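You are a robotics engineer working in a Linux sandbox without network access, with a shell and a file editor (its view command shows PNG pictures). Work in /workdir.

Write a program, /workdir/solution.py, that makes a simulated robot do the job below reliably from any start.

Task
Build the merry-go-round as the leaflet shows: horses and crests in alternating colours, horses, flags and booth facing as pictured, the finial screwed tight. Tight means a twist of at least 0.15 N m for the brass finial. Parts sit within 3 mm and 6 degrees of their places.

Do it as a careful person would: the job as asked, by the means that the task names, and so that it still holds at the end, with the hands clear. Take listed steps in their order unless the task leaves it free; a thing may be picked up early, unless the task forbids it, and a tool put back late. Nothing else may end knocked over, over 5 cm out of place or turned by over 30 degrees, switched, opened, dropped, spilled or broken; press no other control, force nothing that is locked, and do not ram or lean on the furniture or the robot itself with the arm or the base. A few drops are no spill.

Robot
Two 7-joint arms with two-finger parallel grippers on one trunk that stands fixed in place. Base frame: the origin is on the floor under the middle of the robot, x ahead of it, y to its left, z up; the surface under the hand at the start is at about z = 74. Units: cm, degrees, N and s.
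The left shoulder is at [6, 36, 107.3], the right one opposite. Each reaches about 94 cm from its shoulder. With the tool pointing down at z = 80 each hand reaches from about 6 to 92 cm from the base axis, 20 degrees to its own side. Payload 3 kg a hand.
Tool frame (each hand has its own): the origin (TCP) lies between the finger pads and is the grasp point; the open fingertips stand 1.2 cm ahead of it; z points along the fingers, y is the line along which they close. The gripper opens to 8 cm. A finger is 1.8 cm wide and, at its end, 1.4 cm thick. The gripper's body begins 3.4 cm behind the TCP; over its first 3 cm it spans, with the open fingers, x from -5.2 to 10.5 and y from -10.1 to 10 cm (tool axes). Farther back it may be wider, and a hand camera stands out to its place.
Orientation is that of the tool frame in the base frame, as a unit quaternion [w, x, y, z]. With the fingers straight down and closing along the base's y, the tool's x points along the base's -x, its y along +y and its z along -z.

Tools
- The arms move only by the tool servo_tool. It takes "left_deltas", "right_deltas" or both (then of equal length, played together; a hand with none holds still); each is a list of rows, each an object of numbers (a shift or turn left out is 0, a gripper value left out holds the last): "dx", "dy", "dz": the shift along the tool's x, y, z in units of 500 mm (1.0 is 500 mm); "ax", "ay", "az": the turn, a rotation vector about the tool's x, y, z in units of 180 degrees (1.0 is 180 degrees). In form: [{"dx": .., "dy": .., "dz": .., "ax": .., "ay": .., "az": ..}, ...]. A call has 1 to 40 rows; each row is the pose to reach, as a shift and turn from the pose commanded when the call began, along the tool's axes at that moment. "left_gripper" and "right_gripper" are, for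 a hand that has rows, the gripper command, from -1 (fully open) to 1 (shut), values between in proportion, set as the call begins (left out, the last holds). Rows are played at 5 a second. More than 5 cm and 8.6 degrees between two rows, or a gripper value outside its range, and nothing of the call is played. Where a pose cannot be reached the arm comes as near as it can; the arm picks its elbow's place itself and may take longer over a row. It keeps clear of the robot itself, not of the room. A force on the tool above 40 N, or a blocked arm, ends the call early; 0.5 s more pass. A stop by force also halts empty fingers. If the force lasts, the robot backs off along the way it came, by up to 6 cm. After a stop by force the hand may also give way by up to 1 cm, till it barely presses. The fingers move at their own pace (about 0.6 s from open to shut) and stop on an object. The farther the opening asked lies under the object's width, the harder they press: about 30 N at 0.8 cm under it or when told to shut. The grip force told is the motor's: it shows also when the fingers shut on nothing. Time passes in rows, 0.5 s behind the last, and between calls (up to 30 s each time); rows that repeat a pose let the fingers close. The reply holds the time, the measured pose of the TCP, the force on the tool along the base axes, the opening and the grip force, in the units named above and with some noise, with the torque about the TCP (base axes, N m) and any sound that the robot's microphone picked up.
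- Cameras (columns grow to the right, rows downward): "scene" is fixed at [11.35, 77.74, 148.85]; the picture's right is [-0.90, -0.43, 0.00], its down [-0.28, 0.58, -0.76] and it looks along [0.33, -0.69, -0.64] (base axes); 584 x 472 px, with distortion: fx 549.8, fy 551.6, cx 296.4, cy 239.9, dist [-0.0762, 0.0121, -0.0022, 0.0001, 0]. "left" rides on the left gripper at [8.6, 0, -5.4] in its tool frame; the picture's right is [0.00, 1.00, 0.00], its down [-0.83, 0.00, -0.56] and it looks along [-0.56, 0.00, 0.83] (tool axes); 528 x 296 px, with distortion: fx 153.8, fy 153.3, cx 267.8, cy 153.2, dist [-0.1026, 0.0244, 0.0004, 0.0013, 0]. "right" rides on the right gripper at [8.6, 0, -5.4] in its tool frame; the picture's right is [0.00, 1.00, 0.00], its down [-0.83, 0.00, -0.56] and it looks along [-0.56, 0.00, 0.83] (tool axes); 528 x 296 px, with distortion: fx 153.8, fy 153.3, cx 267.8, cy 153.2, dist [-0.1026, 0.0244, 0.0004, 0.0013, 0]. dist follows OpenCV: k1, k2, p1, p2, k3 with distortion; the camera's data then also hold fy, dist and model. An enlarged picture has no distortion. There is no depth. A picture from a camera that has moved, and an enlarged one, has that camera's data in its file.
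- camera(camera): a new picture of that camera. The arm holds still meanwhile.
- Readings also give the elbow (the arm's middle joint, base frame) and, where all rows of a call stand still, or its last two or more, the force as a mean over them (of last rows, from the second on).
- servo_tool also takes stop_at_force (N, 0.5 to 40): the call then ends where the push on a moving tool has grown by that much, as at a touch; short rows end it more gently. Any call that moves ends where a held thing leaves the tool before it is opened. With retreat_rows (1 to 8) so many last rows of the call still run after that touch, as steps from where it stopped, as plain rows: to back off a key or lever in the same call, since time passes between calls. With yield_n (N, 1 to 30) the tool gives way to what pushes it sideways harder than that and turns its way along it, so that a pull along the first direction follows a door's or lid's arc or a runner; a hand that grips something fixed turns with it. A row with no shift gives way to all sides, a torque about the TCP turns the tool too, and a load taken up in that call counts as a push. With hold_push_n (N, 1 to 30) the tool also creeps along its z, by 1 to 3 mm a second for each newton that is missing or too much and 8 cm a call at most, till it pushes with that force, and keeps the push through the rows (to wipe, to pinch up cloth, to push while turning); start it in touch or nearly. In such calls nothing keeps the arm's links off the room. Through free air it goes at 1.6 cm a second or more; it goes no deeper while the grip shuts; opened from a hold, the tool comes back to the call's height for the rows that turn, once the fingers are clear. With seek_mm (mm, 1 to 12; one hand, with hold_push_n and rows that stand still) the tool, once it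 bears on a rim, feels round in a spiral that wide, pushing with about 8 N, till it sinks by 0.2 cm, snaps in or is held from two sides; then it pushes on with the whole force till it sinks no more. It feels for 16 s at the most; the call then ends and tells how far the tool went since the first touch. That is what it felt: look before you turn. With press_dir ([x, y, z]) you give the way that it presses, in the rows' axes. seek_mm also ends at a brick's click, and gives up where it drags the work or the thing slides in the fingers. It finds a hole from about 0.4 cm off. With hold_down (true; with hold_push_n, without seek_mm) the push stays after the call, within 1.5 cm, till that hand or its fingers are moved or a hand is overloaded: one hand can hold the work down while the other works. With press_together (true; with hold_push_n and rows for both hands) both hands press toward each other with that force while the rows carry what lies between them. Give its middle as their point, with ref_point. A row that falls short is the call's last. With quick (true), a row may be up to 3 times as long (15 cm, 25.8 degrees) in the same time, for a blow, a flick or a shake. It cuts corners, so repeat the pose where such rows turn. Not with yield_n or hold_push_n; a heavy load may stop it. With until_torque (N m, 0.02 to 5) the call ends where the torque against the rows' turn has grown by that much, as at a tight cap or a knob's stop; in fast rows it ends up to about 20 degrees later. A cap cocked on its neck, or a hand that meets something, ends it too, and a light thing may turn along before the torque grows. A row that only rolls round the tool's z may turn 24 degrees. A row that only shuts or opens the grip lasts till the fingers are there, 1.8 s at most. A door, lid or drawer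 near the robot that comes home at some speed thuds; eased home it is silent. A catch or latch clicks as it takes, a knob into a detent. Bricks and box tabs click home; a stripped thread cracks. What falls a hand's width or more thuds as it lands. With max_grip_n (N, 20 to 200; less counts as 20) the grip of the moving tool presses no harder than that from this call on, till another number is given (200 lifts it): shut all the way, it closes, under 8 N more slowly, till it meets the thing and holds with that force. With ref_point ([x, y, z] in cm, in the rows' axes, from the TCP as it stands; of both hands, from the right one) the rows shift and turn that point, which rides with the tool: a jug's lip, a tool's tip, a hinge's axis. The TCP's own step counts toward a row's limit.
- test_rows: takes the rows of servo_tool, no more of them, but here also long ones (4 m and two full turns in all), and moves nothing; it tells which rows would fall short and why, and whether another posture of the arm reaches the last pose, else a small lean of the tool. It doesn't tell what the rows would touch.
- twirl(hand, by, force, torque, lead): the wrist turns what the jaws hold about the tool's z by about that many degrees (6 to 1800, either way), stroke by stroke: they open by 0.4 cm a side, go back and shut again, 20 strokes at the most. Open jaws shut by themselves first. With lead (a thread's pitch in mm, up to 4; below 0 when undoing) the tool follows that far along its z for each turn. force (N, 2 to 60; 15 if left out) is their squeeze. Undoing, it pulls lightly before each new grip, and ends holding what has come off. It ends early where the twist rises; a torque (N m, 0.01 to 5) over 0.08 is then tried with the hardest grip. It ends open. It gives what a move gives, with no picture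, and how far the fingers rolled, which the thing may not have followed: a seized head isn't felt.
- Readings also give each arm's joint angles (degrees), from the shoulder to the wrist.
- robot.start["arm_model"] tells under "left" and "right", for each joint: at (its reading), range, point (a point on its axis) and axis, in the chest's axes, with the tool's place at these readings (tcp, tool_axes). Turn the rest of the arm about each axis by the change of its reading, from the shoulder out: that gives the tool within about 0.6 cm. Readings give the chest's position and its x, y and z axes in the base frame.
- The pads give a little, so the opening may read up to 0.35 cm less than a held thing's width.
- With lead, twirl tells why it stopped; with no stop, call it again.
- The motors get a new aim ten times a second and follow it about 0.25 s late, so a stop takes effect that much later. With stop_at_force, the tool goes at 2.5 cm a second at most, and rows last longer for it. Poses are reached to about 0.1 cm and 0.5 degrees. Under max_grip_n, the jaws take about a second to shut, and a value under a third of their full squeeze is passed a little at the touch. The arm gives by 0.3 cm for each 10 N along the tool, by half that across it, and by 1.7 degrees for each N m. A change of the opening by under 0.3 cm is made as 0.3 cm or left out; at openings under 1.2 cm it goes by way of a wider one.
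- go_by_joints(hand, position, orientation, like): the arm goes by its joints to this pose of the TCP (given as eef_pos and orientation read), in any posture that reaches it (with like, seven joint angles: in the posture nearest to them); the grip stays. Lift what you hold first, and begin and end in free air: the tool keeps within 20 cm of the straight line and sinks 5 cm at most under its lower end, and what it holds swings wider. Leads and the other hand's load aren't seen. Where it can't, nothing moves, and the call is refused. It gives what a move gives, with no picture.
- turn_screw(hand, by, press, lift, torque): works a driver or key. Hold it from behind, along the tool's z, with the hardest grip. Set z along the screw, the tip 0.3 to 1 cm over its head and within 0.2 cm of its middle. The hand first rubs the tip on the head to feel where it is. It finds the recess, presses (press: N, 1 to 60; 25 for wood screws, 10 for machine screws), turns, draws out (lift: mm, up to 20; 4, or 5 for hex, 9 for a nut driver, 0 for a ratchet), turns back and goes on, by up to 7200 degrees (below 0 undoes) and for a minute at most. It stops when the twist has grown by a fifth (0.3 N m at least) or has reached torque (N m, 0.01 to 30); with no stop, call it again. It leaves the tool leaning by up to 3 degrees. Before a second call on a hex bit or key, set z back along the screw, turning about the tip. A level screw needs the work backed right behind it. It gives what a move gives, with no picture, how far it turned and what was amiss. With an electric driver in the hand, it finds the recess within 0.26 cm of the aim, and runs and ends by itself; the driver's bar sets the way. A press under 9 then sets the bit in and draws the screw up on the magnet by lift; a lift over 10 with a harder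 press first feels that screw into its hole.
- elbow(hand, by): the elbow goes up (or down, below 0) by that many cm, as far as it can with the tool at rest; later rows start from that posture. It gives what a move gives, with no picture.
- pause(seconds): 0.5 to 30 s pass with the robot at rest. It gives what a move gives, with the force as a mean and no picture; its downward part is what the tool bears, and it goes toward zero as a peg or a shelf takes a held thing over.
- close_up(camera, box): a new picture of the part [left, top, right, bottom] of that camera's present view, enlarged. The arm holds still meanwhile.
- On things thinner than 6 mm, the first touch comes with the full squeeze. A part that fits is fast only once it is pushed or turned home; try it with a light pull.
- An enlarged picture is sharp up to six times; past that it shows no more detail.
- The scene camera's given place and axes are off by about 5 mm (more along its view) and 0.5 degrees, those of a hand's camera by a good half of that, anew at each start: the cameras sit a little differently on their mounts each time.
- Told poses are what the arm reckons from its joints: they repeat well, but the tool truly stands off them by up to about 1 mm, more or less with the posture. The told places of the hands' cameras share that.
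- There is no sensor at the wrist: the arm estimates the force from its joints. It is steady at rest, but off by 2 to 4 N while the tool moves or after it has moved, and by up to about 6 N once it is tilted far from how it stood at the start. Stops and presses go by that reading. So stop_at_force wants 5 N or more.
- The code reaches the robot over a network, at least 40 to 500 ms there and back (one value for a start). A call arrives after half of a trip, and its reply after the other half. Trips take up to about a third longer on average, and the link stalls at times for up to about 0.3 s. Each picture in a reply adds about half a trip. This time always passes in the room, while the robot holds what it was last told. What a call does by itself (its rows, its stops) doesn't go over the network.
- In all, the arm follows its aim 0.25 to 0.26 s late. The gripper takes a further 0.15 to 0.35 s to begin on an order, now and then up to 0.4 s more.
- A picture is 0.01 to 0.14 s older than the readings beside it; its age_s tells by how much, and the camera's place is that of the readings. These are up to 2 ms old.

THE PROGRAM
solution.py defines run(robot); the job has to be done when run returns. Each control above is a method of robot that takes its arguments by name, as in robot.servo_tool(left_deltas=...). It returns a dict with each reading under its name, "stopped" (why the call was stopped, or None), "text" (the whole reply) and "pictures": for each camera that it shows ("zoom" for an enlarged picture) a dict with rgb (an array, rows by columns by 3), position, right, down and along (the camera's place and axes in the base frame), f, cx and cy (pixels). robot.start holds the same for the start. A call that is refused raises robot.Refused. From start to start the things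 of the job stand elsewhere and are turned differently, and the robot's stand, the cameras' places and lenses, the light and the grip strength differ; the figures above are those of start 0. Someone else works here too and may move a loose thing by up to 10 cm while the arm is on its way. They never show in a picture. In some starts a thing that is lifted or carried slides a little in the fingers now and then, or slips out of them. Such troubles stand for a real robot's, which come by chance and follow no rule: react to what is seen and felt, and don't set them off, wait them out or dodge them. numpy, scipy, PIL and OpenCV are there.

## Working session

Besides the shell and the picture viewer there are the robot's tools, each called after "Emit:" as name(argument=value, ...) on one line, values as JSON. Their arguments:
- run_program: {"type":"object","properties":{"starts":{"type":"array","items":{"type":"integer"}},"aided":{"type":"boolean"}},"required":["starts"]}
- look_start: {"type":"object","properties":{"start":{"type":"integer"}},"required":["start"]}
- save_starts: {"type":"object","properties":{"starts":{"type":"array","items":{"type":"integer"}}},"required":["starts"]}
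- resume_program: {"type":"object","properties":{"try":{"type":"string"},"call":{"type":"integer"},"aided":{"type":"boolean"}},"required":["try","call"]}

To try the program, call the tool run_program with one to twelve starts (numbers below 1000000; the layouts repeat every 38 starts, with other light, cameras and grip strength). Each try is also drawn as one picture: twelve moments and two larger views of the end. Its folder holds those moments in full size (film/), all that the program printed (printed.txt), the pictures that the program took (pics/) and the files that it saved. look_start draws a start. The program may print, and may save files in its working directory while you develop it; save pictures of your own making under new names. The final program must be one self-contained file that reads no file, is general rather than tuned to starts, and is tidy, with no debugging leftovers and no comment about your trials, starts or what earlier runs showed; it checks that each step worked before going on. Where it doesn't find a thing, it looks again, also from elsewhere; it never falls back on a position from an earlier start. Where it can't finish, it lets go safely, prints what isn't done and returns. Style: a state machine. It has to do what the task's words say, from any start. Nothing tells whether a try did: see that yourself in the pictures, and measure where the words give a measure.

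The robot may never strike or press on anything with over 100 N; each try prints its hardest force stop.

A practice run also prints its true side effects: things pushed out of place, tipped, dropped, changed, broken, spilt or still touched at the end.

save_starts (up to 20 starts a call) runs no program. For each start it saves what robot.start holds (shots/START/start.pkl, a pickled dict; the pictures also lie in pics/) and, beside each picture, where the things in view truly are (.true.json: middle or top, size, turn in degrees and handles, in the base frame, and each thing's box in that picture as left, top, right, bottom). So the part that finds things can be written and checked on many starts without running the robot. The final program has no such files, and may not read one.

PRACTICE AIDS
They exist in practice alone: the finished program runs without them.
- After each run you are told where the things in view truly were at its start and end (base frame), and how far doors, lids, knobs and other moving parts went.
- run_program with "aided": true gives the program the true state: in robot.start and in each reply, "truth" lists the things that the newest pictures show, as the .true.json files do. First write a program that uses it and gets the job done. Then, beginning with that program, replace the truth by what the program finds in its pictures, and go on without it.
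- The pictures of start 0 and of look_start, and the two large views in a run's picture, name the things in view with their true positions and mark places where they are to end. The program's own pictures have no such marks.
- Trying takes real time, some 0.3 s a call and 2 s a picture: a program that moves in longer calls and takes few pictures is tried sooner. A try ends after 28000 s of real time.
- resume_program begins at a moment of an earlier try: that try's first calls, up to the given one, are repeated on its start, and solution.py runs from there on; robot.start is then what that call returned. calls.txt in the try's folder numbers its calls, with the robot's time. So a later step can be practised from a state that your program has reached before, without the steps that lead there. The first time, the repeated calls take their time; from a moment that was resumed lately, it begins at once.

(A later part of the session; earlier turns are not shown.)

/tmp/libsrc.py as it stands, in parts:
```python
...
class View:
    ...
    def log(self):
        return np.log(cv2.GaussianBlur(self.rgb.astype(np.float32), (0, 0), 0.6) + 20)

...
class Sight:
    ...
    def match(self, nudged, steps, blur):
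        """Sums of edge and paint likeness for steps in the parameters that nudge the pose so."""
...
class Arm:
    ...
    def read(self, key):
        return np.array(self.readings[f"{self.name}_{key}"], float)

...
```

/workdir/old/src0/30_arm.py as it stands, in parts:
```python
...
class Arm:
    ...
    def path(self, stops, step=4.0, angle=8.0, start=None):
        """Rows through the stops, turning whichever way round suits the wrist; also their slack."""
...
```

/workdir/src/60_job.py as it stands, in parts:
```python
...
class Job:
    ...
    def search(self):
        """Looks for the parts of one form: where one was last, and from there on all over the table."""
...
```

View /workdir/pics/drops045.png

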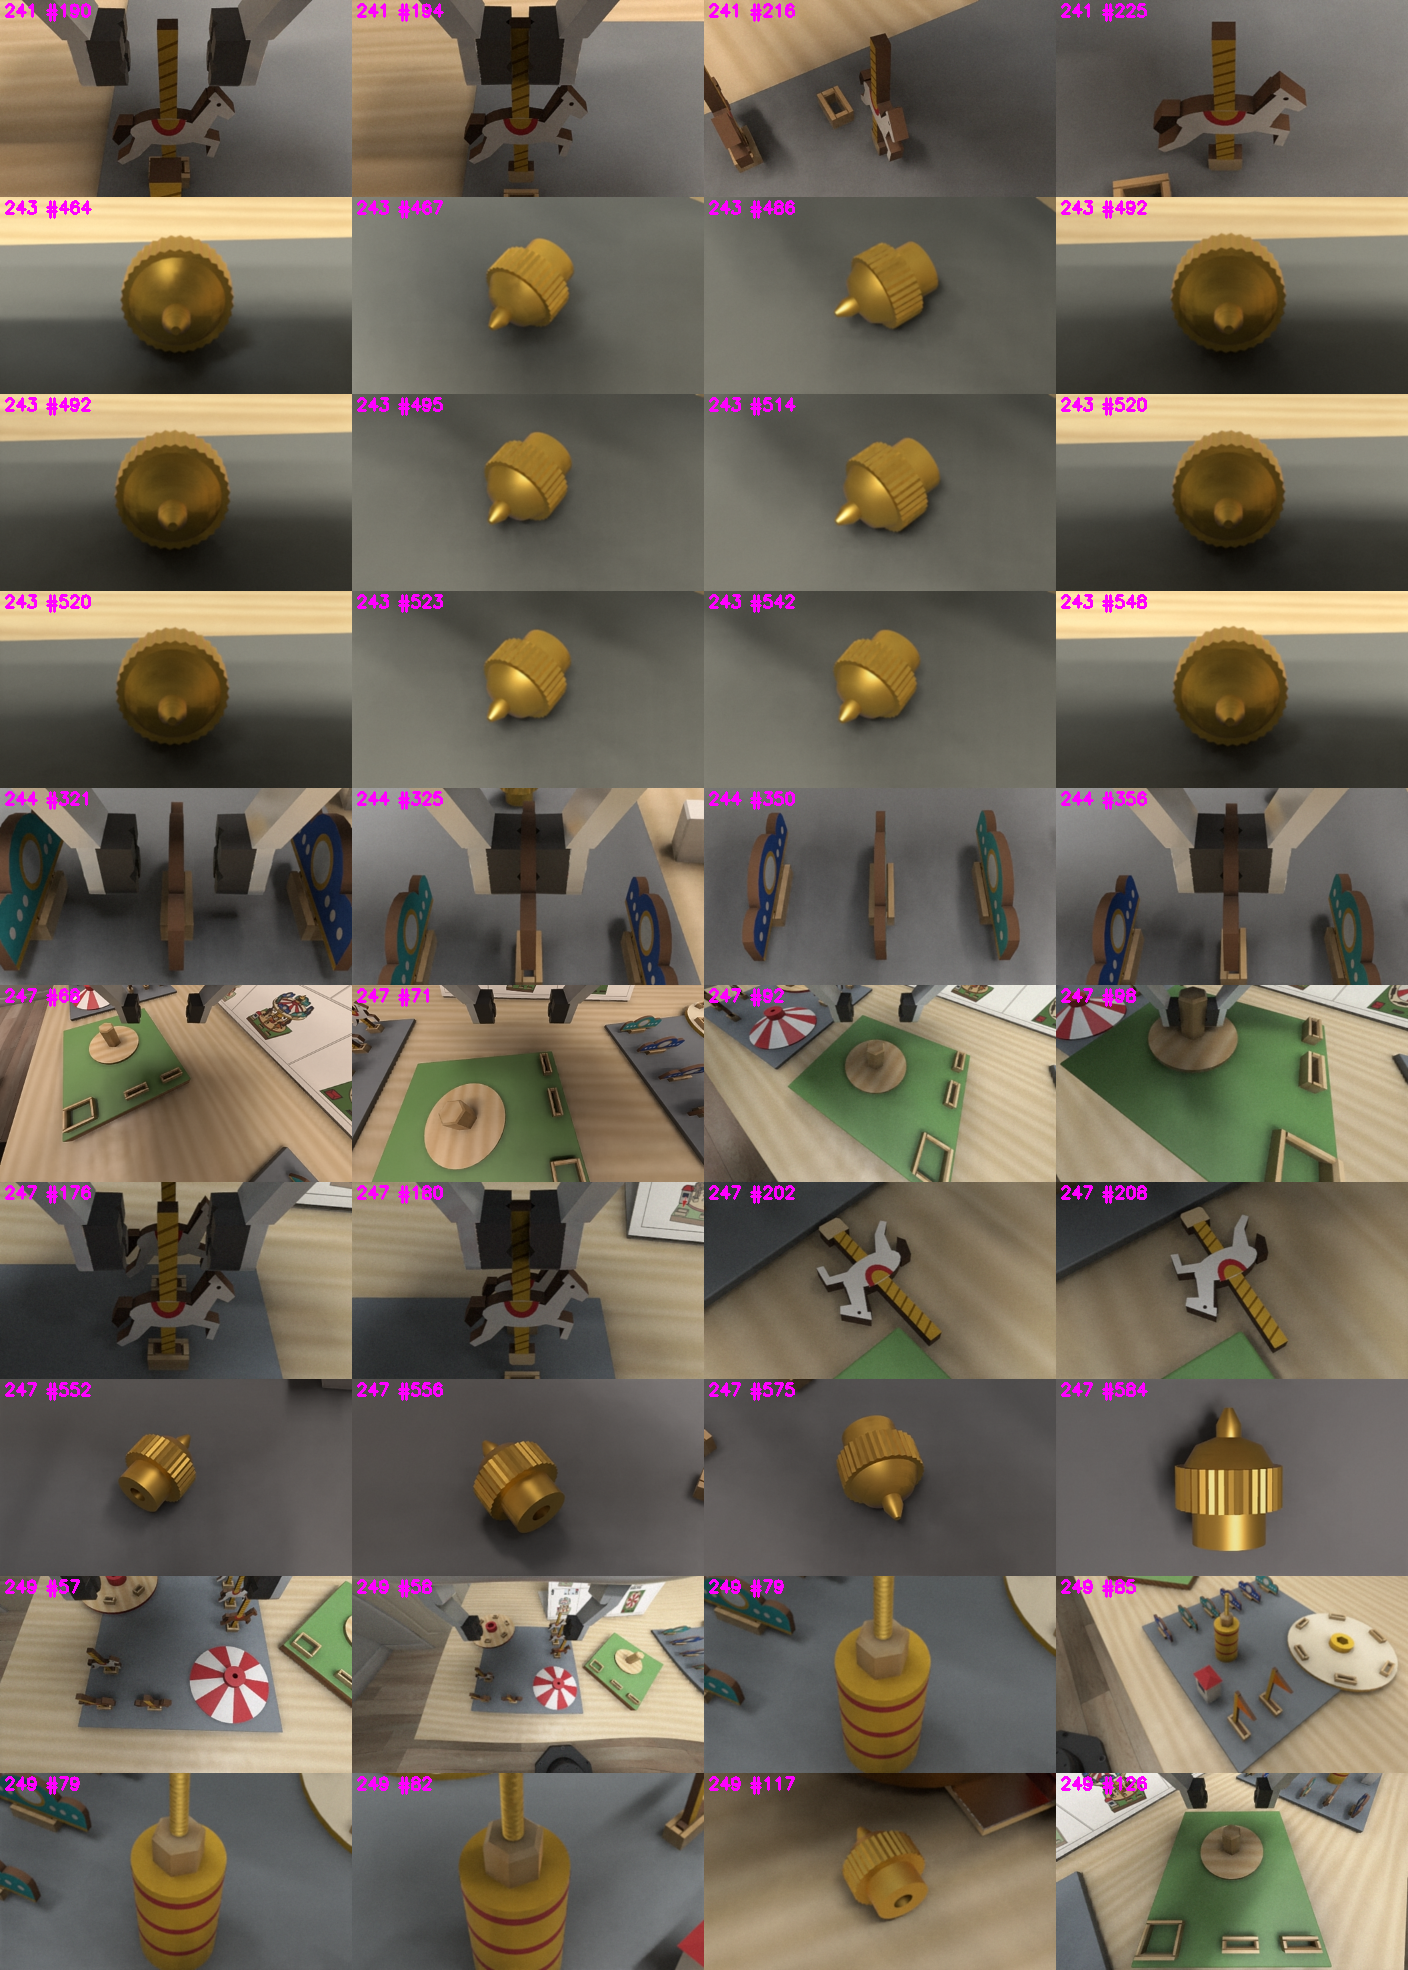

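```bash
cd /workdir && ls shots | wc -l && python - <<'E'
import json,glob,os
out=[]
for d in sorted(glob.glob('shots/*'),key=lambda d:int(os.path.basename(d))):
    got=None
    for f in glob.glob(d+'/pics/*.true.json'):
        T=json.load(open(f)); T=T if isinstance(T,list) else T.get('things',T)
        for t in T:
            if 'finial' in t['name']: got=t
    out.append('%s:%s'%(os.path.basename(d),None if got is None else (round(got['centre'][2],1),got.get('tilt'))))
print(' '.join(out))
E
cat src/40_world.py; sed -n 1,122p src/15_parts.py; sed -n 200,208p src/15_parts.py; sed -n 258,270p src/15_parts.py
```

```text
38
0:None 1:None 2:None 3:None 4:None 5:None 6:None 7:None 8:None 9:None 10:None 11:None 12:None 13:None 14:None 15:None 16:None 17:None 18:None 19:None 20:None 21:None 22:None 23:None 24:None 25:None 26:None 27:None 28:None 29:None 30:None 31:None 32:None 33:None 34:None 35:None 36:None 37:None


# ---------------------------------------------------------------- what stands where

# By how much a pose may be off, as shifts and turns in the base axes.
ROUGH = (0.6, 0.6, 0.15, 1.5, 1.5, 8)
CLOSE = (0.2, 0.2, 0.1, 0.5, 0.5, 2)


@dataclass(eq=False)
class Thing:
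    """A thing that has been seen. Its carrier, if any, is an arm or another thing."""
    kind: Kind
    local: np.ndarray
    carrier: object = None

    @property
    def pose(self):
        return self.local if self.carrier is None else self.carrier.pose @ self.local

    @pose.setter
    def pose(self, pose):
        self.local = pose if self.carrier is None else inv(self.carrier.pose) @ pose

    @property
    def middle(self):
        return carry(self.pose, self.kind.shape.middle)

    @property
    def skin(self):
        return carry(self.pose, self.kind.shape.skin)

    def pass_to(self, carrier):
        pose, self.carrier = self.pose, carrier
        self.pose = pose

    @property
    def root(self):
        return self.carrier.root if isinstance(self.carrier, Thing) else self

    def rides_on(self, carrier):
        return self is carrier or self.carrier is carrier or (
            isinstance(self.carrier, Thing) and self.carrier.rides_on(carrier))


class World:
    """The table and all that has been seen on it."""

    def __init__(self, table):
        self.table = table
        self.things = []
        self.clutter = np.zeros((0, 3))

    def add(self, kind, pose):
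        self.things.append(Thing(kind, pose))
        return self.things[-1]

    def all_of(self, *kinds):
        return [thing for thing in self.things if thing.kind in kinds]

    def level(self, points):
        """The height of the table or the mat under each point."""
        flat = np.array(points, float)[..., :2]
        heights = np.full(flat.shape[:-1], self.table)
        for mat in self.all_of(MAT):
            inside = np.abs((flat - mat.pose[:2, 3]) @ mat.pose[:2, :2]).max(-1) < MAT_SIDE / 2
            heights = np.where(inside, self.table + MAT_HEIGHT, heights)
        return heights

    def cover(self, view, middle, radius, without=()):
        """The triangles that may stand between a camera and a ball."""
        eye = view.camera[:3, 3]
        ray, triangles = middle - eye, [carry(view.tool, hand_triangles(view.gap))] if view.gap is not None else []
        for thing in self.things:
            pose = view.tool @ thing.local if isinstance(thing.carrier, Arm) else thing.pose
            offset = carry(pose, thing.kind.shape.middle) - eye
            in_line = norm(np.clip(offset @ ray / (ray @ ray), 0, 1) * ray - offset) < thing.kind.shape.radius + radius
            if in_line and thing.kind is not MAT and thing not in without:
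                triangles.append(carry(pose, thing.kind.shape.triangles))
        return np.concatenate([np.zeros((0, 3, 3)), *triangles])

    def sightings(self, shape, pose, views, without=()):
        """The views that may show a shape, each with what may hide it."""
        middle = carry(pose, shape.middle)
        return [(shape, view, self.cover(view, middle, shape.radius + 1, without)) for view in views
                if view.frames(middle, -0.7 * shape.radius * view.scale(middle))]

    def measure(self, shape, pose, views, spread, without=(), **options):
        return fit(self.sightings(shape, pose, views, without), pose, spread, **options)

    def group(self, thing):
        return [other for other in self.things if other.rides_on(thing)]

    def locate(self, thing, views, spread, poses=None, alone=False, keep=True, **options):
        """Measures a thing, alone or with all that rides on it, and keeps the pose if it is credible.

        Of several poses to begin with, the first is preferred where the views cannot tell.
        """
        group = [thing] if alone else self.group(thing)
        shape = joined(other.kind.shape.at(inv(thing.pose) @ other.pose) for other in group)
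        found = best((self.measure(shape, pose, views, spread, group, **options) for pose in poses or [thing.pose]), 0.04)
        if keep and found.is_fair:
            thing.pose = found.pose if thing.carrier else self.laid_flat(thing.kind, found.pose)
        return found

    def laid_flat(self, kind, pose):
        """The exact pose of a flat part that is seen lying on the table or a mat; any other pose as it is."""
        middle, face = carry(pose, kind.shape.middle), pose[:3, 1] * np.sign(pose[2, 1])
        flat = shift(*middle) @ turn(*np.degrees(np.cross(face, (0, 0, 1)))) @ shift(*-middle) @ pose
        flat = raised(flat, float(self.level(middle)) - kind.shape.lowest(flat))
        is_flat = np.abs(carry(flat, kind.shape.ends) - carry(pose, kind.shape.ends)).max() < 0.35
        return flat if kind.holder and lies(pose) and is_flat else pose

    def recognise(self, kind, pose, views, without=()):
        """The kind of this form whose paint is seen at a pose; the given one where that is unclear."""
        def evidence(other):
            found = self.measure(other.shape, pose, views, [0.01] * 6, without, tries=0)
            return found.paint * found.dabs + 2 * (other is kind)

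        return max(family_of(kind), key=evidence)

    def fresh_pixels(self, view, paint):
        """A mask of a view without the leaflet and the patches where known parts show a paint."""
        mask = np.ones(view.size[::-1], np.uint8)
        for thing in self.things:
            shape = thing.kind.shape
            marks = thing.skin[::20] if thing.kind is LEAFLET else carry(thing.pose, shape.dabs[shape.paints == paint])
            marks = marks[view.frames(marks, -50)]
            if len(marks) and thing.kind is not MAT:
                hull = cv2.convexHull(view.project(marks).astype(np.int32))
                cv2.fillConvexPoly(mask, hull, 0)
                cv2.polylines(mask, [hull], True, 0, int(view.scale(thing.middle)) + 2)
        return mask

    def paint_peaks(self, kind, rest, views, centre, reach, lifts):
        """Poses round a centre, so high over the ground, at which a kind's paints stand out; the likeliest first."""
        shape = kind.shape
        step = max(shape.radius / 12, 0.25)
        rim, half = int(1.2 * shape.radius / step) + 6, int(reach / step)
        axis = step * np.arange(-half - rim, half + rim + 1)
        places = (grid(axis, axis) + centre[:2]).reshape(len(axis), len(axis), 2)
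        places = np.dstack([places, self.level(places)])
        paints = sorted(set(shape.paints) & {PAINT[name] for name in kind.marks})
        masks = {paint: [self.fresh_pixels(view, paint) for view in views] for paint in paints}

        @lru_cache(None)
        def layer(paint, height):
            points = places + (0, 0, height * step)
            total, weight = 0.0, 0.5 * len(views)
            for view, mask in zip(views, masks[paint]):
                pixels = view.project(points).astype(np.float32)
                seen = cv2.remap(mask, pixels, None, cv2.INTER_NEAREST) * view.scale(centre)
                total += seen * view.feature(view.level(centre, 0.7 * step), pixels, 2 + paint)
                weight += seen
            return total / weight

        def share(paint, points):
            cells = np.rint(points / step).astype(int) + (rim, rim, 0)
            return np.mean([layer(paint, z)[x:x + 2 * half + 1, y:y + 2 * half + 1] for x, y, z in cells], axis=0)

        def score(pose):
            marks = [carry(turn(z=yaw) @ pose, shape.dabs) for yaw in range(0, 360, 15)]
            inside = np.max([np.mean([np.log(share(paint, points[shape.paints == paint]) + 0.1) for paint in paints], 0)
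                             for points in marks], axis=0)
            around = np.c_[ring(1.2 * shape.radius + 1, 12), np.full(12, carry(pose, shape.middle)[2])]
            return (np.exp(inside) - 0.1) * (1 - min((share(paint, around) for paint in paints), key=np.mean))

        scores = np.array([score(raised(rest, lift)) for lift in lifts])
        peaks = (scores >= maximum_filter(scores, (3, 9, 9))) & (scores > 0.08)
        middles = np.array([places[rim:-rim, rim:-rim] + (0, 0, lift) for lift in lifts])
        return [shift(*place) @ rest for place in middles[peaks][np.argsort(-scores[peaks])]]

    def settle(self, kind, poses, views, askew, without=()):
        """The best fit of a thing near any of some poses, turned any way round; askew, it needn't rest on the ground."""
        shape = kind.shape
        sightings = self.sightings(shape, poses[0], views, without)
        if not sightings:
            return Fit()
        slack = max(shape.radius / 10, 0.35)
        spread = np.array([slack, slack, 0.2, 2.0, 2.0, 8]) / np.repeat([1, max(shape.radius / 8, 1)], 3)
        spread += askew * np.array([0.1, 0.1, 0.3, 8, 8, 0])
        steps = RANDOM.normal(size=(1500 if askew else 300, 6)) * spread * (1, 1, askew, askew, askew, 1)
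        trials = []
        for pose in poses:
            for yaw in np.arange(0, 360 if tilt_of(pose) > 15 else kind.period, 2.5 * spread[5]):
                problem = posing(sightings, kind.spun(pose, yaw), spread)
                values, score = problem.best_step(np.zeros(6), steps, slack / 2 * (1 + askew))
                trials.append((score, problem.poses_for(values)[0]))
        trials.sort(key=lambda trial: -trial[0])
        spread *= 0.5, 0.5, 1, 1, 1, 0.5
        found = best(fit(sightings, pose, spread, tries=1 + 2 * askew) for _, pose in trials[:2 + len(poses)])
        if found.edges < 0.35:
            return found
        poses = [kind.spun(found.pose, 180), *kind.mistakable(found.pose)]
        return best([found, *(fit(sightings, pose, spread, tries=1) for pose in poses)])

    def resettle(self, thing, views, least_edges):
        """Tells whether a part is seen near its place in some other pose, at rest or tumbled, and keeps that pose."""
        kind, middle = thing.kind, thing.middle
        rests = [shift(*middle[:2], self.level(middle)) @ rest for rest in kind.rests()]
        for askew, poses in ((False, rests), (True, [shift(*middle) @ pose for pose in kind.tumbles()])):
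            found = self.settle(kind, poses, views, askew, [thing])
            if found.is_fair and found.edges > least_edges and not self.is_taken(kind, found.pose, thing):
                thing.pose = self.laid_flat(kind, found.pose)
                return True
        return False

    def is_taken(self, kind, pose, but=None):
        """Whether a known part is where a thing would be."""
        middle = carry(pose, kind.shape.middle)
        return any(norm(thing.middle - middle) < 1.2 or np.linalg.norm(thing.skin - middle, axis=1).min() < 0.3
                   for thing in self.things if thing.kind.grips and thing is not but)

    def gather(self, kinds, count, views, centre, reach, askew=False):
        """Adds so many things of one form from round a centre, as far as they are seen.

        A thing that has fallen may be askew: it may lie on others or lean on them.
        """
        added, doubtful = [], []
        lifts = np.arange(0.4, 16, 1.2) if askew else [0.0]

        def add(kind, found):
            if len(added) < count and not self.is_taken(kind, found.pose):
                added.append(self.add(self.recognise(kind, found.pose, views), self.laid_flat(kind, found.pose)))

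        for rest, kind in product(kinds[0].rests(), kinds):
            tried, misses, peaks = [], 0, None
            while len(added) < count and misses < 5:
                peaks = peaks or iter(self.paint_peaks(kind, rest, views, centre, reach, lifts))
                pose = next((pose for pose in peaks if not self.is_taken(kind, pose)
                             and not any(near(pose, other, 0.7, 1) for other in tried)), None)
                if pose is None:
                    break
                tried.append(pose)
                found = self.settle(kind, [pose], views, askew)
                if found.is_sure and not self.is_taken(kind, found.pose):
                    add(kind, found)
                    peaks = None
                else:
                    misses += 0.5 if found.is_fair else 1
                    doubtful += [(kind, found)] * bool(found.is_fair)
        for kind, found in sorted(doubtful, key=lambda guess: -guess[1].merit):
            add(kind, found)
        for thing in added:
            is_on_mat = abs(thing.pose[2, 3] - self.table - MAT_HEIGHT) < 0.4
            if thing.kind.holder and is_on_mat and tilt_of(thing.pose) < 10 and not self.holder_of(thing):
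                self.add(thing.kind.holder, standing(*thing.pose[:3, 3], yaw_of(thing.pose)))
        self.clutter = self.clutter[self.is_unexplained(self.clutter)]
        return added

    def lacks(self, kind):
        """How many things of a kind's form have not been found."""
        count = sum(count for kit in KIT.values() for kinds, count in kit if kind in kinds)
        return max(count - len(self.all_of(*family_of(kind))), 0)

    def take_stock(self, kind, views, centre):
        """Renews the poses and paints of the loose parts of a kind's form round a centre; forgets those not seen."""
        for thing in self.all_of(*family_of(kind)):
            if thing.carrier is None and norm((thing.middle - centre)[:2]) < 15:
                if self.locate(thing, views, ROUGH, thing.kind.mistakable(thing.pose)).edges > 0.58:
                    thing.kind = self.recognise(thing.kind, thing.pose, views, [thing])
                else:
                    self.things.remove(thing)

    def find_again(self, thing, views):
        """Looks for a thing that has been pushed aside with all that rides on it."""
        starts = (shift(x, y) @ thing.pose for x, y in sorted(grid((0, -7, 7), (0, -7, 7)), key=norm))
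        fits = (self.locate(thing, views, (3, 3, 0.1, 0.3, 0.3, 10), [pose], keep=False, tries=3) for pose in starts)
        found = next((found for found in fits if found.edges > 0.55), None)
        if found:
            thing.pose = found.pose
        return found is not None

    def holder_of(self, thing):
        return next((holder for holder in self.all_of(thing.kind.holder)
                     if norm(holder.pose[:3, 3] - thing.pose[:3, 3]) < 1), None)

    def is_unexplained(self, places):
        """Which places are well away from all known things."""
        known = np.concatenate([np.zeros((1, 2)), *(thing.skin[:, :2] for thing in self.things)])
        return cKDTree(known).query(places[:, :2])[0] > 2

    def find_clutter(self, views, centre, reach):
        """Takes for an obstacle what stands beside the mats and is brightly coloured in every view."""
        axis, heights = np.arange(-reach, reach + 0.1, 1.5), np.arange(1, 17, 1.5)
        places = grid(axis, axis) + centre[:2]
        places = places[self.is_unexplained(places)]
        points = np.array([np.c_[places, np.full(len(places), self.table + z)] for z in heights])
        framed = np.array([view.frames(points) for view in views])
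        plain = np.array([sum(view.feature(1, view.project(points), 2 + PAINT[name]) for name in ("wood", "grey"))
                          for view in views])
        solid = (framed.sum(0) >= 3) & ((framed * plain).max(0) < 0.6)
        self.clutter = np.concatenate([self.clutter, points[np.logical_and.accumulate(solid)]])


def find_cast(views, plinth):
    """By how much a camera's hues are off, from the plinth's paints."""
    offsets, usual = [], np.array([samples[0] for samples in PAINTS.values()])
    for view in views:
        sight = Sight(PLINTH.shape, plinth.pose, view, np.zeros((0, 3, 3)))
        columns, rows = np.rint(view.project(sight.dabs)).astype(int).T
        offsets.extend(hues(view.rgb[rows, columns]) - usual[sight.paints])
    return np.median(offsets, axis=0)


def find_mount(world, plinth, views, pad_view):
    """Fits where a camera sits on its hand, together with the plinth's pose. Changes the views."""
    if len(world.sightings(PLINTH.shape, plinth.pose, views)) < max(len(views), 2):
        return MOUNT, Fit()
    pads = [(pad_shape(pad_view.gap), pad_view, np.zeros((0, 3, 3)))]
    seen = fit(pads, pad_view.tool, (0.3, 0.3, 0.3, 0.1, 0.1, 0.1), tries=4).pose
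    mount = inv(seen) @ pad_view.camera
    for view in (*views, pad_view):
        view.mount = mount
    sightings = world.sightings(PLINTH.shape, plinth.pose, views, [plinth])
    start = fit(sightings, plinth.pose, (0.5, 0.5, 0.4, 0.1, 0.1, 1.5)).pose

    def poses_for(values):
        poses = [start @ twist(values[:6])] * len(views) + [pad_view.tool]
        return [view.camera @ inv(twist(values[6:])) @ inv(view.camera) @ pose
                for view, pose in zip((*views, pad_view), poses)]

    spread = (0.3, 0.3, 0.3, 0.05, 0.05, 1, 0.15, 0.15, 0.15, 0.4, 0.4, 0.4)
    found = Problem(sightings + pads, poses_for, spread).adjust(np.zeros(12), (6, 4, 2.5, 2))
    found.pose = start @ twist(found.values[:6])
    return mount @ twist(found.values[6:]), found


# ---------------------------------------------------------------- the parts

def pointing_down(x, y, z, yaw=0.0, lean=0.0):
    """The tool at a point, its camera towards -x at yaw 0; a lean lowers the camera."""
    return standing(x, y, z, yaw) @ turn(y=180 - lean)


# Grip forces in N. With the middle one the fingers slide on the tight finial before the plinth turns along.
FULL_GRIP, SCREW_GRIP, LIGHT_GRIP = 200, 32, 20


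@dataclass
class Grip:
    """The tool's pose in a part's frame."""
    pose: np.ndarray
    width: float
    cost: float
    loose: bool              # it serves only to stand the part up or to lay it elsewhere
    grazes: bool = False     # the fingers all but touch what the part lies on
    force: float = FULL_GRIP


def grips(point, width, yaws, leans=(0,), backs=(0.0,), loose=False):
    """Grips with the pads' middle at a point, or drawn back from it to keep off the table."""
    return [Grip(pointing_down(*point, yaw, lean) @ shift(z=-0.4 - back), width,
                 abs(lean) / 40 + 2 * back, loose) for yaw, lean, back in product(yaws, leans, backs)]


def hub_grips(height, width, yaws):
    """Grips on a part's hub from straight above, and leaning ones for where it stands far off."""
    leaning = grips((0, 0, height), width, yaws, (-30, -15, 15, 30), (0.2,))
    return grips((0, 0, height), width, yaws) + [replace(grip, cost=grip.cost + 1) for grip in leaning]


def lengthwise(length):
    """Loose grips on both ends of a part that lies on its side."""
    return [Grip(turn(x=-90) @ grip.pose, length, grip.cost, True)
            for grip in grips((0, -length / 2, 0), length, BY_FACES, (-40, -20, 0, 20), (0, 0.6))]


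def tip_depth(lean):
    """How far the rounded fingertips reach below the pads' middle."""
    return 0.45 * (1 + abs(np.cos(np.radians(lean))) + abs(np.sin(np.radians(lean))))


def touches(pose, spots):
    """Grips of no width, with the fingertips on these spots of a part's upper face."""
    return [Grip(inv(pose) @ pointing_down(x, y, z + tip_depth(lean), yaw, lean) @ shift(z=-0.4),
                 0.0, abs(lean) / 40, loose=True, grazes=True)
            for (x, y, z), yaw, lean in product(spots, range(0, 360, 30), (0, -25, 25))]


def by_edges(x, z, width, thickness, leans, slant=0.0, loose=False):
    """Grips on a flat part that lies on its face, closing across it at a slant to its x."""
    def offset(yaw, lean):
        return np.sign(lean * (yaw - 180)) * (tip_depth(lean) + 0.1 - thickness / 2)

    return [Grip(shift(x, 0, z) @ turn(y=-slant) @ pointing_down(0, offset(yaw, lean), 0, yaw, lean) @ shift(z=-0.4),
                 width, 3.0, loose, True) for yaw in BY_ENDS for lean in leans]


def anyhow(thickness, pinches, spots):
    """Light, loose grips on a tumbled flat part: across it at (x, z, width, slant), or on its faces at (x, z)."""
    leans = -120, -90, -60, 60, 90, 120
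    across = [by_edges(x, z, width, thickness, leans, slant, True) for x, z, width, slant in pinches]
    faces = [grips((x, 0, z), thickness, BY_FACES, range(-150, 181, 30), loose=True) for x, z in spots]
    return [replace(grip, cost=3.5, force=LIGHT_GRIP) for some in across + faces for grip in some]


def booth_grips():
    """Grips on the walls, or light ones on the sharp eaves; also off centre, for a booth that lies."""
    return [Grip(standing(0, 0, z, yaw) @ pointing_down(-np.sign(lean) * out, 0, 0, 0, lean) @ shift(z=-0.4),
                 width + eaves, abs(lean) / 40 + 2 * out + 3 * eaves, abs(lean) == 90,
                 force=LIGHT_GRIP if eaves else FULL_GRIP)
            for width, yaws in ((2.6, BY_ENDS), (2.0, BY_FACES)) for z, eaves in ((2.3, 0.0), (3.6, 0.4))
            for yaw, lean, out in product(yaws, (0, -90, *SLANTS, 90), (0, 0.4, 0.75))]


def pole_grips(lean):
    """Grips on a flag's pole, so low that the finger comes away under the pennant."""
    height = min(5.38 - 1.5 / np.sin(np.radians(abs(lean))), 3.6)
    return grips((-0.65, 0, height), 0.5, BY_ENDS, (lean,), (0, 0.4))


@dataclass(eq=False)
class Kind:
    """What is known of a sort of thing before it is seen."""
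    name: str
    shape: Shape
    period: float = 360.0        # the turn after which it looks the same
    grips: list = field(default_factory=list)
    entry: float = 0.0           # how far above its seat it comes free
    holder: "Kind" = None
    tilts: tuple = ()            # at which it can lie on its side
    play: tuple = ()             # the turns about x and y by which it can lean in its socket, either way
    doubts: tuple = (0,)         # turns after which it looks nearly the same
    marks: tuple = tuple(PAINTS)  # the paints by which it is looked for

    def rests(self):
        """Its poses at rest with its middle over the origin, the upright one first."""
        poses = [turn(x=tilt) @ shift(*-self.shape.middle) for tilt in (0, *self.tilts)]
        return [raised(pose, -self.shape.lowest(pose)) for pose in poses]

    def tumbles(self):
        """Poses with its middle at the origin and any side up."""
        tilts = [(tilt, yaw) for tilt in range(0, 181, 30) for yaw in
                 np.linspace(0, self.period, 1 + round(self.period / 33 * np.sin(np.radians(tilt))), endpoint=False)]
        return [turn(x=tilt) @ turn(z=yaw) @ shift(*-self.shape.middle) for tilt, yaw in tilts]

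    def spun(self, pose, angle):
        """A pose turned about the plumb line through its middle."""
        middle = shift(*carry(pose, self.shape.middle))
        return middle @ turn(z=angle) @ inv(middle) @ pose

    def alike(self, pose):
        return [pose @ turn(z=angle) for angle in np.arange(0, 360, self.period)]

    def mistakable(self, pose):
        poses = [pose @ turn(z=angle) for angle in self.doubts]
        return [raised(other, self.shape.lowest(pose) - self.shape.lowest(other)) for other in poses]
def finial_shape():
    return (lathe((0.9, 0), (0.9, 0.9), count=24) + lathe((1.29, 0.9), (1.29, 1.9), count=24)
            + lathe((1.1, 1.9), (0.89, 2.3), (0.6, 2.53), (0.3, 2.62), count=24, crease=0.5)
            + lathe((0.3, 2.62), (0.3, 2.93), (0.08, 3.32), count=12, crease=0)
            + dabs("yellow", ring(0.9, 6), 0.4) + dabs("yellow", ring(1.29, 8), 1.4)
            + dabs("yellow", ring(0.89, 6), 2.3))


def mat_shape():
               + by_edges(0, 1.7, 6.4, 0.4, STEEP)
               + anyhow(0.4, [(0, 1.5, 6.4, 0), (0, -0.3, 2.0, 0), (0, 1.6, 3.2, 90), (2.45, 1.62, 1.75, 90)],
                        [(0, 1.3), (2.3, 1.5)]),
               entry=0.7, holder=CREST_HOLDER, tilts=(90,), play=((8, 0), (34, 0))) for paint in ("blue", "teal")]
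FINIAL = Kind("finial", finial_shape(), 30,
              grips((0, 0, 1.45), 2.58, range(0, 360, 30)) + lengthwise(3.3)
              + grips((0, 0, 1.45), 2.58, BY_ENDS, (-115, -100, -85, *SLANTS, 85, 100, 115), (0, 0.2, 0.7), loose=True),
              entry=0.7, tilts=(90, 130, 67))
BOOTH = Kind("booth", booth_shape(), grips=booth_grips() + lengthwise(4.8),
             entry=1.0, tilts=(88,), doubts=(0, 90, 180, 270), marks=("red",))
FLAG = Kind("flag", flag_shape(),
            grips=[grip for lean in SLANTS if abs(lean) >= 30 for grip in pole_grips(lean)]
            + by_edges(-0.65, 3.2, 0.5, 0.4, STEEP)
```

```bash
cd /workdir && python - <<'E'
import glob,re,os
from collections import Counter
n=0; lay=[]
for f in sorted(glob.glob('runs/0[2-4]*_start*/log.txt')):
    L=open(f).read().split('\n')
    g=[l for l in L if re.match(r'\s+finial \[',l)]
    if not g or not any(l.startswith('SURVEY') for l in L): continue
    n+=1
    t=int(re.search(r'tilt (\d+)',g[0])[1]); 
    ap=[l for l in L if l.startswith('APPROACH') and ' finial ' in l]
    s=int(re.search(r'start(\d+)',f)[1])
    seq=''
    st=[l for l in L if re.match('[A-Z_]+ call',l)]
    for i,l in enumerate(st):
        if l.startswith('APPROACH') and ' finial ' in l:
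            nxt=st[i+1].split()[0] if i+1<len(st) else '-'
            seq+=('s' if ' seat ' in l else 'r')+{'SEARCH':'?','PLAN':'p','GRASP':''}.get(nxt,'-')
    if t>15 or len(seq)>1: lay.append('%s/%d(L%d) t%d %s'%(f[5:8],s,s%38,t,seq))
print(n,len(lay)); print('; '.join(lay))
E
```

```text
119 88
025/3(L3) t88 rrs; 025/7(L7) t0 rs; 026/42(L4) t88 ; 026/43(L5) t88 ; 026/48(L10) t89 ; 026/52(L14) t88 ; 026/57(L19) t88 ; 026/60(L22) t88 ; 027/79(L3) t88 ; 027/81(L5) t88 rs; 027/85(L9) t0 sps; 027/86(L10) t89 rs; 027/90(L14) t88 rs; 027/97(L21) t88 ; 027/98(L22) t88 ; 029/23(L23) t88 ; 029/25(L25) t88 ; 030/26(L26) t0 s?s?rs; 030/27(L27) t89 rs; 030/28(L28) t0 ss; 030/29(L29) t88 rs; 030/30(L30) t0 sps; 030/32(L32) t88 rrs; 030/34(L34) t88 r?rs; 030/36(L36) t0 r?r?r?; 030/61(L23) t88 ; 030/63(L25) t88 r?; 031/101(L25) t130 ; 031/44(L6) t90 rrs; 031/49(L11) t90 rrs; 031/51(L13) t90 rrs; 031/53(L15) t90 rrs; 031/55(L17) t90 rs; 031/56(L18) t90 rrrrrs; 031/62(L24) t90 ; 031/74(L36) t130 rrrs; 031/75(L37) t89 r?rr?rs; 034/100(L24) t90 rs; 034/139(L25) t130 rrs; 034/39(L1) t90 rrs; 034/41(L3) t90 rrs; 034/45(L7) t0 rs; 034/80(L4) t89 rs; 034/82(L6) t90 rprrss; 034/87(L11) t90 rrs; 034/95(L19) t91 rs; 038/156(L4) t89 rs; 038/157(L5) t90 rs; 038/162(L10) t90 rs; 038/166(L14) t90 rs; 038/173(L21) t12 s?r?r?rrs; 038/174(L22) t130 r?rrs; 038/175(L23) t90 rprrrs; 041/203(L13) t90 rrrs; 041/205(L15) t90 r?rrs; 041/207(L17) t90 rs; 041/216(L26) t90 rs; 041/217(L27) t90 rprs; 041/219(L29) t90 rs; 041/220(L30) t1 sps; 041/222(L32) t90 rrs; 041/223(L33) t0 rs; 041/224(L34) t0 sprs; 042/191(L1) t0 sprrs; 042/192(L2) t0 rs; 042/193(L3) t90 rrs; 042/194(L4) t90 ; 042/196(L6) t90 rrsps; 042/197(L7) t0 rs; 042/201(L11) t90 rrs; 042/202(L12) t0 rs; 042/208(L18) t90 rrrrrs; 042/226(L36) t131 rrrs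; 042/227(L37) t89 rprrrs; 043/227(L37) t89 ; 044/228(L0) t0 ss; 044/229(L1) t90 rrs; 044/230(L2) t0 rprs; 044/231(L3) t90 rrs; 044/232(L4) t90 ; 044/233(L5) t90 rs; 044/234(L6) t90 rrs; 044/235(L7) t1 rs; 044/238(L10) t90 rs; 044/239(L11) t90 rrs; 046/247(L19) t90 rs; 046/249(L21) t91 rrs; 048/247(L19) t91 
```

```bash
cd /workdir && python - <<'E'
import glob,re,os
from collections import Counter
C=Counter()
for f in sorted(glob.glob('runs/0[2-4]*_start*/log.txt')):
    L=open(f).read().split('\n')
    idx=[i for i,l in enumerate(L) if re.match('[A-Z_]+ call',l)]
    for k,i in enumerate(idx):
        if L[i].startswith('APPROACH') and ' finial ' in L[i] and ' REST ' in L[i]:
            ks=k+1
            while ks<len(idx) and not L[idx[ks]].startswith(('PLAN','SEARCH')): ks+=1
            seg=L[i:idx[ks] if ks<len(idx) else None]; sts=''.join(L[j][0]+L[j][1].lower() for j in idx[k+1:ks+1])
            g=[(float(m[1]),float(m[2])) for l in seg if (m:=re.search(r'gap ([\d.]+) gf ([\d.]+)',l)) and float(m[2])>8]
            if not g: continue
            kind='len' if g[0][0]>2.8 else 'wheel'
            bad=('Re' in sts and 'Ch' not in sts) or 'Pu' in sts or 'Li' not in sts
            C[kind,bad]+=1
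            if kind=='len' or bad: print(f[5:-8].replace('_start','/'),kind,re.search(r'leans \S+ \S+',L[i])[0],[x[0] for x in g[:4]],g[0][1],sts if bad else '')
print(C)
E
```

```text
025/3 len leans 2 2 [3.24, 3.24, 3.24, 3.24] 44.4 
030/32 len leans 30 2 [3.24, 3.24, 3.24, 3.24] 33.8 
031/49 len leans 0 0 [3.26, 3.26, 3.26, 3.26] 21.6 
031/51 len leans 10 20 [3.26, 3.26, 3.26, 3.26] 24.4 
031/53 len leans 0 0 [3.24, 3.24, 3.24, 3.24] 31.2 
031/56 len leans 0 0 [3.24, 3.24, 3.24, 3.24] 31.2 
031/74 len leans 0 0 [3.25, 3.25, 3.25, 3.25] 39.9 
034/39 len leans 0 0 [3.26, 3.26, 3.26, 3.26] 32.0 
034/41 len leans 0 0 [3.24, 3.24, 3.24, 3.24] 30.0 
034/87 len leans 0 0 [3.24, 3.24, 3.24, 3.24] 34.1 
038/173 len leans 30 0 [3.24, 3.24, 3.24, 3.24] 28.3 
038/175 len leans 0 0 [3.26, 3.26, 0.0] 22.7 GrLiReSe
041/203 len leans 30 0 [3.26, 3.26, 3.26, 3.26] 22.5 
041/205 len leans 0 0 [3.25, 3.25, 3.25, 3.25] 21.0 
041/222 len leans 0 0 [3.26, 3.26, 3.26, 3.26] 32.9 
042/191 len leans 1 0 [3.25, 3.25, 3.25, 3.25] 39.3 
042/193 len leans 0 0 [3.23, 3.23, 3.23, 3.23] 39.9 
042/201 len leans 0 0 [3.24, 3.24, 3.24, 3.24] 40.9 
042/208 len leans 0 0 [3.24, 3.24, 3.24, 3.24] 26.4 
042/226 len leans 0 0 [3.25, 3.25, 3.25, 3.25] 26.7 
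042/227 len leans 0 0 [3.25, 3.25, 3.25, 3.25] 24.1 
044/229 len leans 0 0 [3.24, 3.24, 3.24, 3.24] 43.1 
044/231 len leans 0 0 [3.25, 3.25, 3.25, 3.25] 41.7 
044/239 len leans 0 0 [3.26, 3.26, 3.26, 3.26] 29.8 
046/249 len leans 30 0 [3.26, 3.26, 3.26, 3.26] 23.1 
Counter({('wheel', False): 74, ('len', False): 24, ('len', True): 1})
```

```bash
cd /workdir && python - <<'E'
import glob,os,cv2,numpy as np
d='runs/045_start249/'
calls=[l.split() for l in open(d+'calls.txt')]
pics=sorted((p for p in glob.glob(d+'pics/*.png') if not os.path.basename(p).startswith('000_')),key=lambda p:int(os.path.basename(p).split('_')[0]))
pc=[c for c in calls if c[3] in('camera','close_up')]
sel=[i for i,c in enumerate(pc) if 495<int(c[0])<560 and c[3]=='close_up'][:12]
ims=[]
for j in sel:
    im=cv2.resize(cv2.imread(pics[j])[::-1,::-1],(440,247)).copy(); cv2.putText(im,'#%s'%pc[j][0],(4,16),0,0.55,(255,0,255),2); ims.append(im)
while len(ims)%3: ims.append(ims[0]*0)
cv2.imwrite('pics/f249.png',np.vstack([np.hstack(ims[i:i+3]) for i in range(0,len(ims),3)]))
E
cat dev/sim.py | head -60; ls runs/046_start249/st | tail -30 | tr '\n' ' '
```

```text
"""dry run with the real router: python sim.py RUN[:call] ..."""
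from st import *
import os,lib
class Ref(Exception): pass
def setj(a,pose,j):
    a.aim=pose; r=a.readings; r[a.name+'_joint angles']=j; r[a.name+'_eef_pos']=pose[:3,3]; r[a.name+'_orientation']=np.roll(Rotation.from_matrix(pose[:3,:3]).as_quat(),1)
def play(a,poses,gap=None,**o):
    js=a.chain.trace(poses,a.joints)
    if gap is not None: a.readings[a.name+'_finger_gap']=gap
    if js is None: FLAGS.append('IK'); return 'fell short'
    setj(a,poses[-1],js[-1])
def act(a,c,**k): setj(a,rest_pose(a),np.array(k['like']))
Arm.play=play; Arm.act=act; Arm.can_follow=lambda a,p:True
FLAGS=[]; MAXATT=9
def perform(job,m):
    a=m.arm; job.move=m; th=m.thing; th.pose=m.start
    if not job.hover(m.pick): return 'nohover'
    if a.move(m.pick,step=1): return 'nopick'
    if not m.grip.width: FLAGS.append("drag"); return "nodrag" if a.move(m.place,raised(m.place,0.6),drawn_back(m.place,6)) else None
    a.readings[a.name+'_finger_gap']=m.grip.width; a.take(th,inv(m.grip.pose)); bad=None
    if a.move(raised(a.aim,3),step=1): bad='nolift'
    elif not job.get_to(a,job.over_seat(m.seat.entry+2.5)): bad='nocarry'
    elif a.move(job.over_seat(0),step=1): bad='noplace'
    a.load=None; th.pass_to(None)
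    if bad: th.pose=m.start; setj(a,rest_pose(a),rest_postures(a)[0]); return bad
    a.readings[a.name+'_finger_gap']=m.ajar
    if a.move(drawn_back(a.aim,HOVER),step=1): FLAGS.append('noback')
def simrun(job,quiet=True):
    W=job.world; out=[]; job.is_tight=True; job.failed=[]; job.robot=type('R',(),dict(Refused=Ref))
    for s in job.seats: s.attempts=0; s.__dict__.setdefault('pinches',0)
    for n in range(80):
        seat=job.next_seat()
        if seat is None: break
        if not job.free(seat.kind): W.add(seat.kind,seat.pose); out.append('unseen '+seat.kind.name); continue
        t=time.time(); seat.attempts+=1; m=next(filter(None,job.moves_for(seat)),None); text=show(m,t); FLAGS.clear()
        if m:
            for o in job.seats:
                if o.thing is m.thing: o.vacate()
        bad=m and perform(job,m)
        if not quiet or m is None or bad or FLAGS or (m.seat is not seat and m.thing.kind is not PLINTH) or m.cost>6 or time.time()-t>25:
            out.append(('' if m is None or m.seat is seat else 'SEAT ' if m.seat in job.seats else 'REST%d '%tilt_of(m.seat.pose))+(seat.kind.name+' ' if m is None else '')+text+(' !'+bad if bad else '')+''.join(' !'+f for f in FLAGS))
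        if m is None: seat.attempts+=2; job.failed=[]
        if seat.attempts>MAXATT: job.free(seat.kind)[-1].pose=seat.pose; out.append('GIVEUP'); continue
        if bad: job.failed.append((m.arm,m.pick))
        elif m: m.thing.pose=m.seat.pose if m.seat.base or m.thing.kind is PLINTH else land(W,m.thing,m.seat.pose)
    return out
if __name__=='__main__':
  for arg in sys.argv[1:]:
    a,_,n=arg.partition(':')
    for d in sorted(glob.glob('/workdir/runs/'+a+('' if n else '*'))):
        r=d.split('/')[-1]; f=sorted(glob.glob(d+'/st/*_PLAN.pkl'))
        if not f: continue
        job=loadstate(r,int(n or os.path.basename(f[0])[:4]))
        for s,l in zip(job.seats[-3:],(BOOTH_SEAT,*FLAG_SEATS)): s.local=l
        t=time.time(); p=job.plinth.thing.middle[:2].round(); out=simrun(job,not n)
        print(r[:3]+r[9:],p,'%.0fs'%(time.time()-t),'; '.join(out).replace('white ','').replace('brown ','').replace('blue ','').replace('teal ',''),flush=True)
0550_PLAN.pkl 0564_CARRY.pkl 0566_ALIGN.pkl 0577_PLAN.pkl 0586_CARRY.pkl 0588_ALIGN.pkl 0596_SCREW.pkl 0604_SCREW.pkl 0612_SCREW.pkl 0620_SCREW.pkl 0628_SCREW.pkl 0636_SCREW.pkl 0644_SCREW.pkl 0652_SCREW.pkl 0660_SCREW.pkl 0671_SCREW.pkl 0682_SCREW.pkl 0687_EASE_BACK.pkl 0695_PLAN.pkl 0712_CARRY.pkl 0714_ALIGN.pkl 0724_PLAN.pkl 0738_CARRY.pkl 0740_ALIGN.pkl 0749_PLAN.pkl 0763_CARRY.pkl 0765_ALIGN.pkl 0773_INSPECT.pkl 0773_PLAN.pkl 0794_PLAN.pkl 
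```

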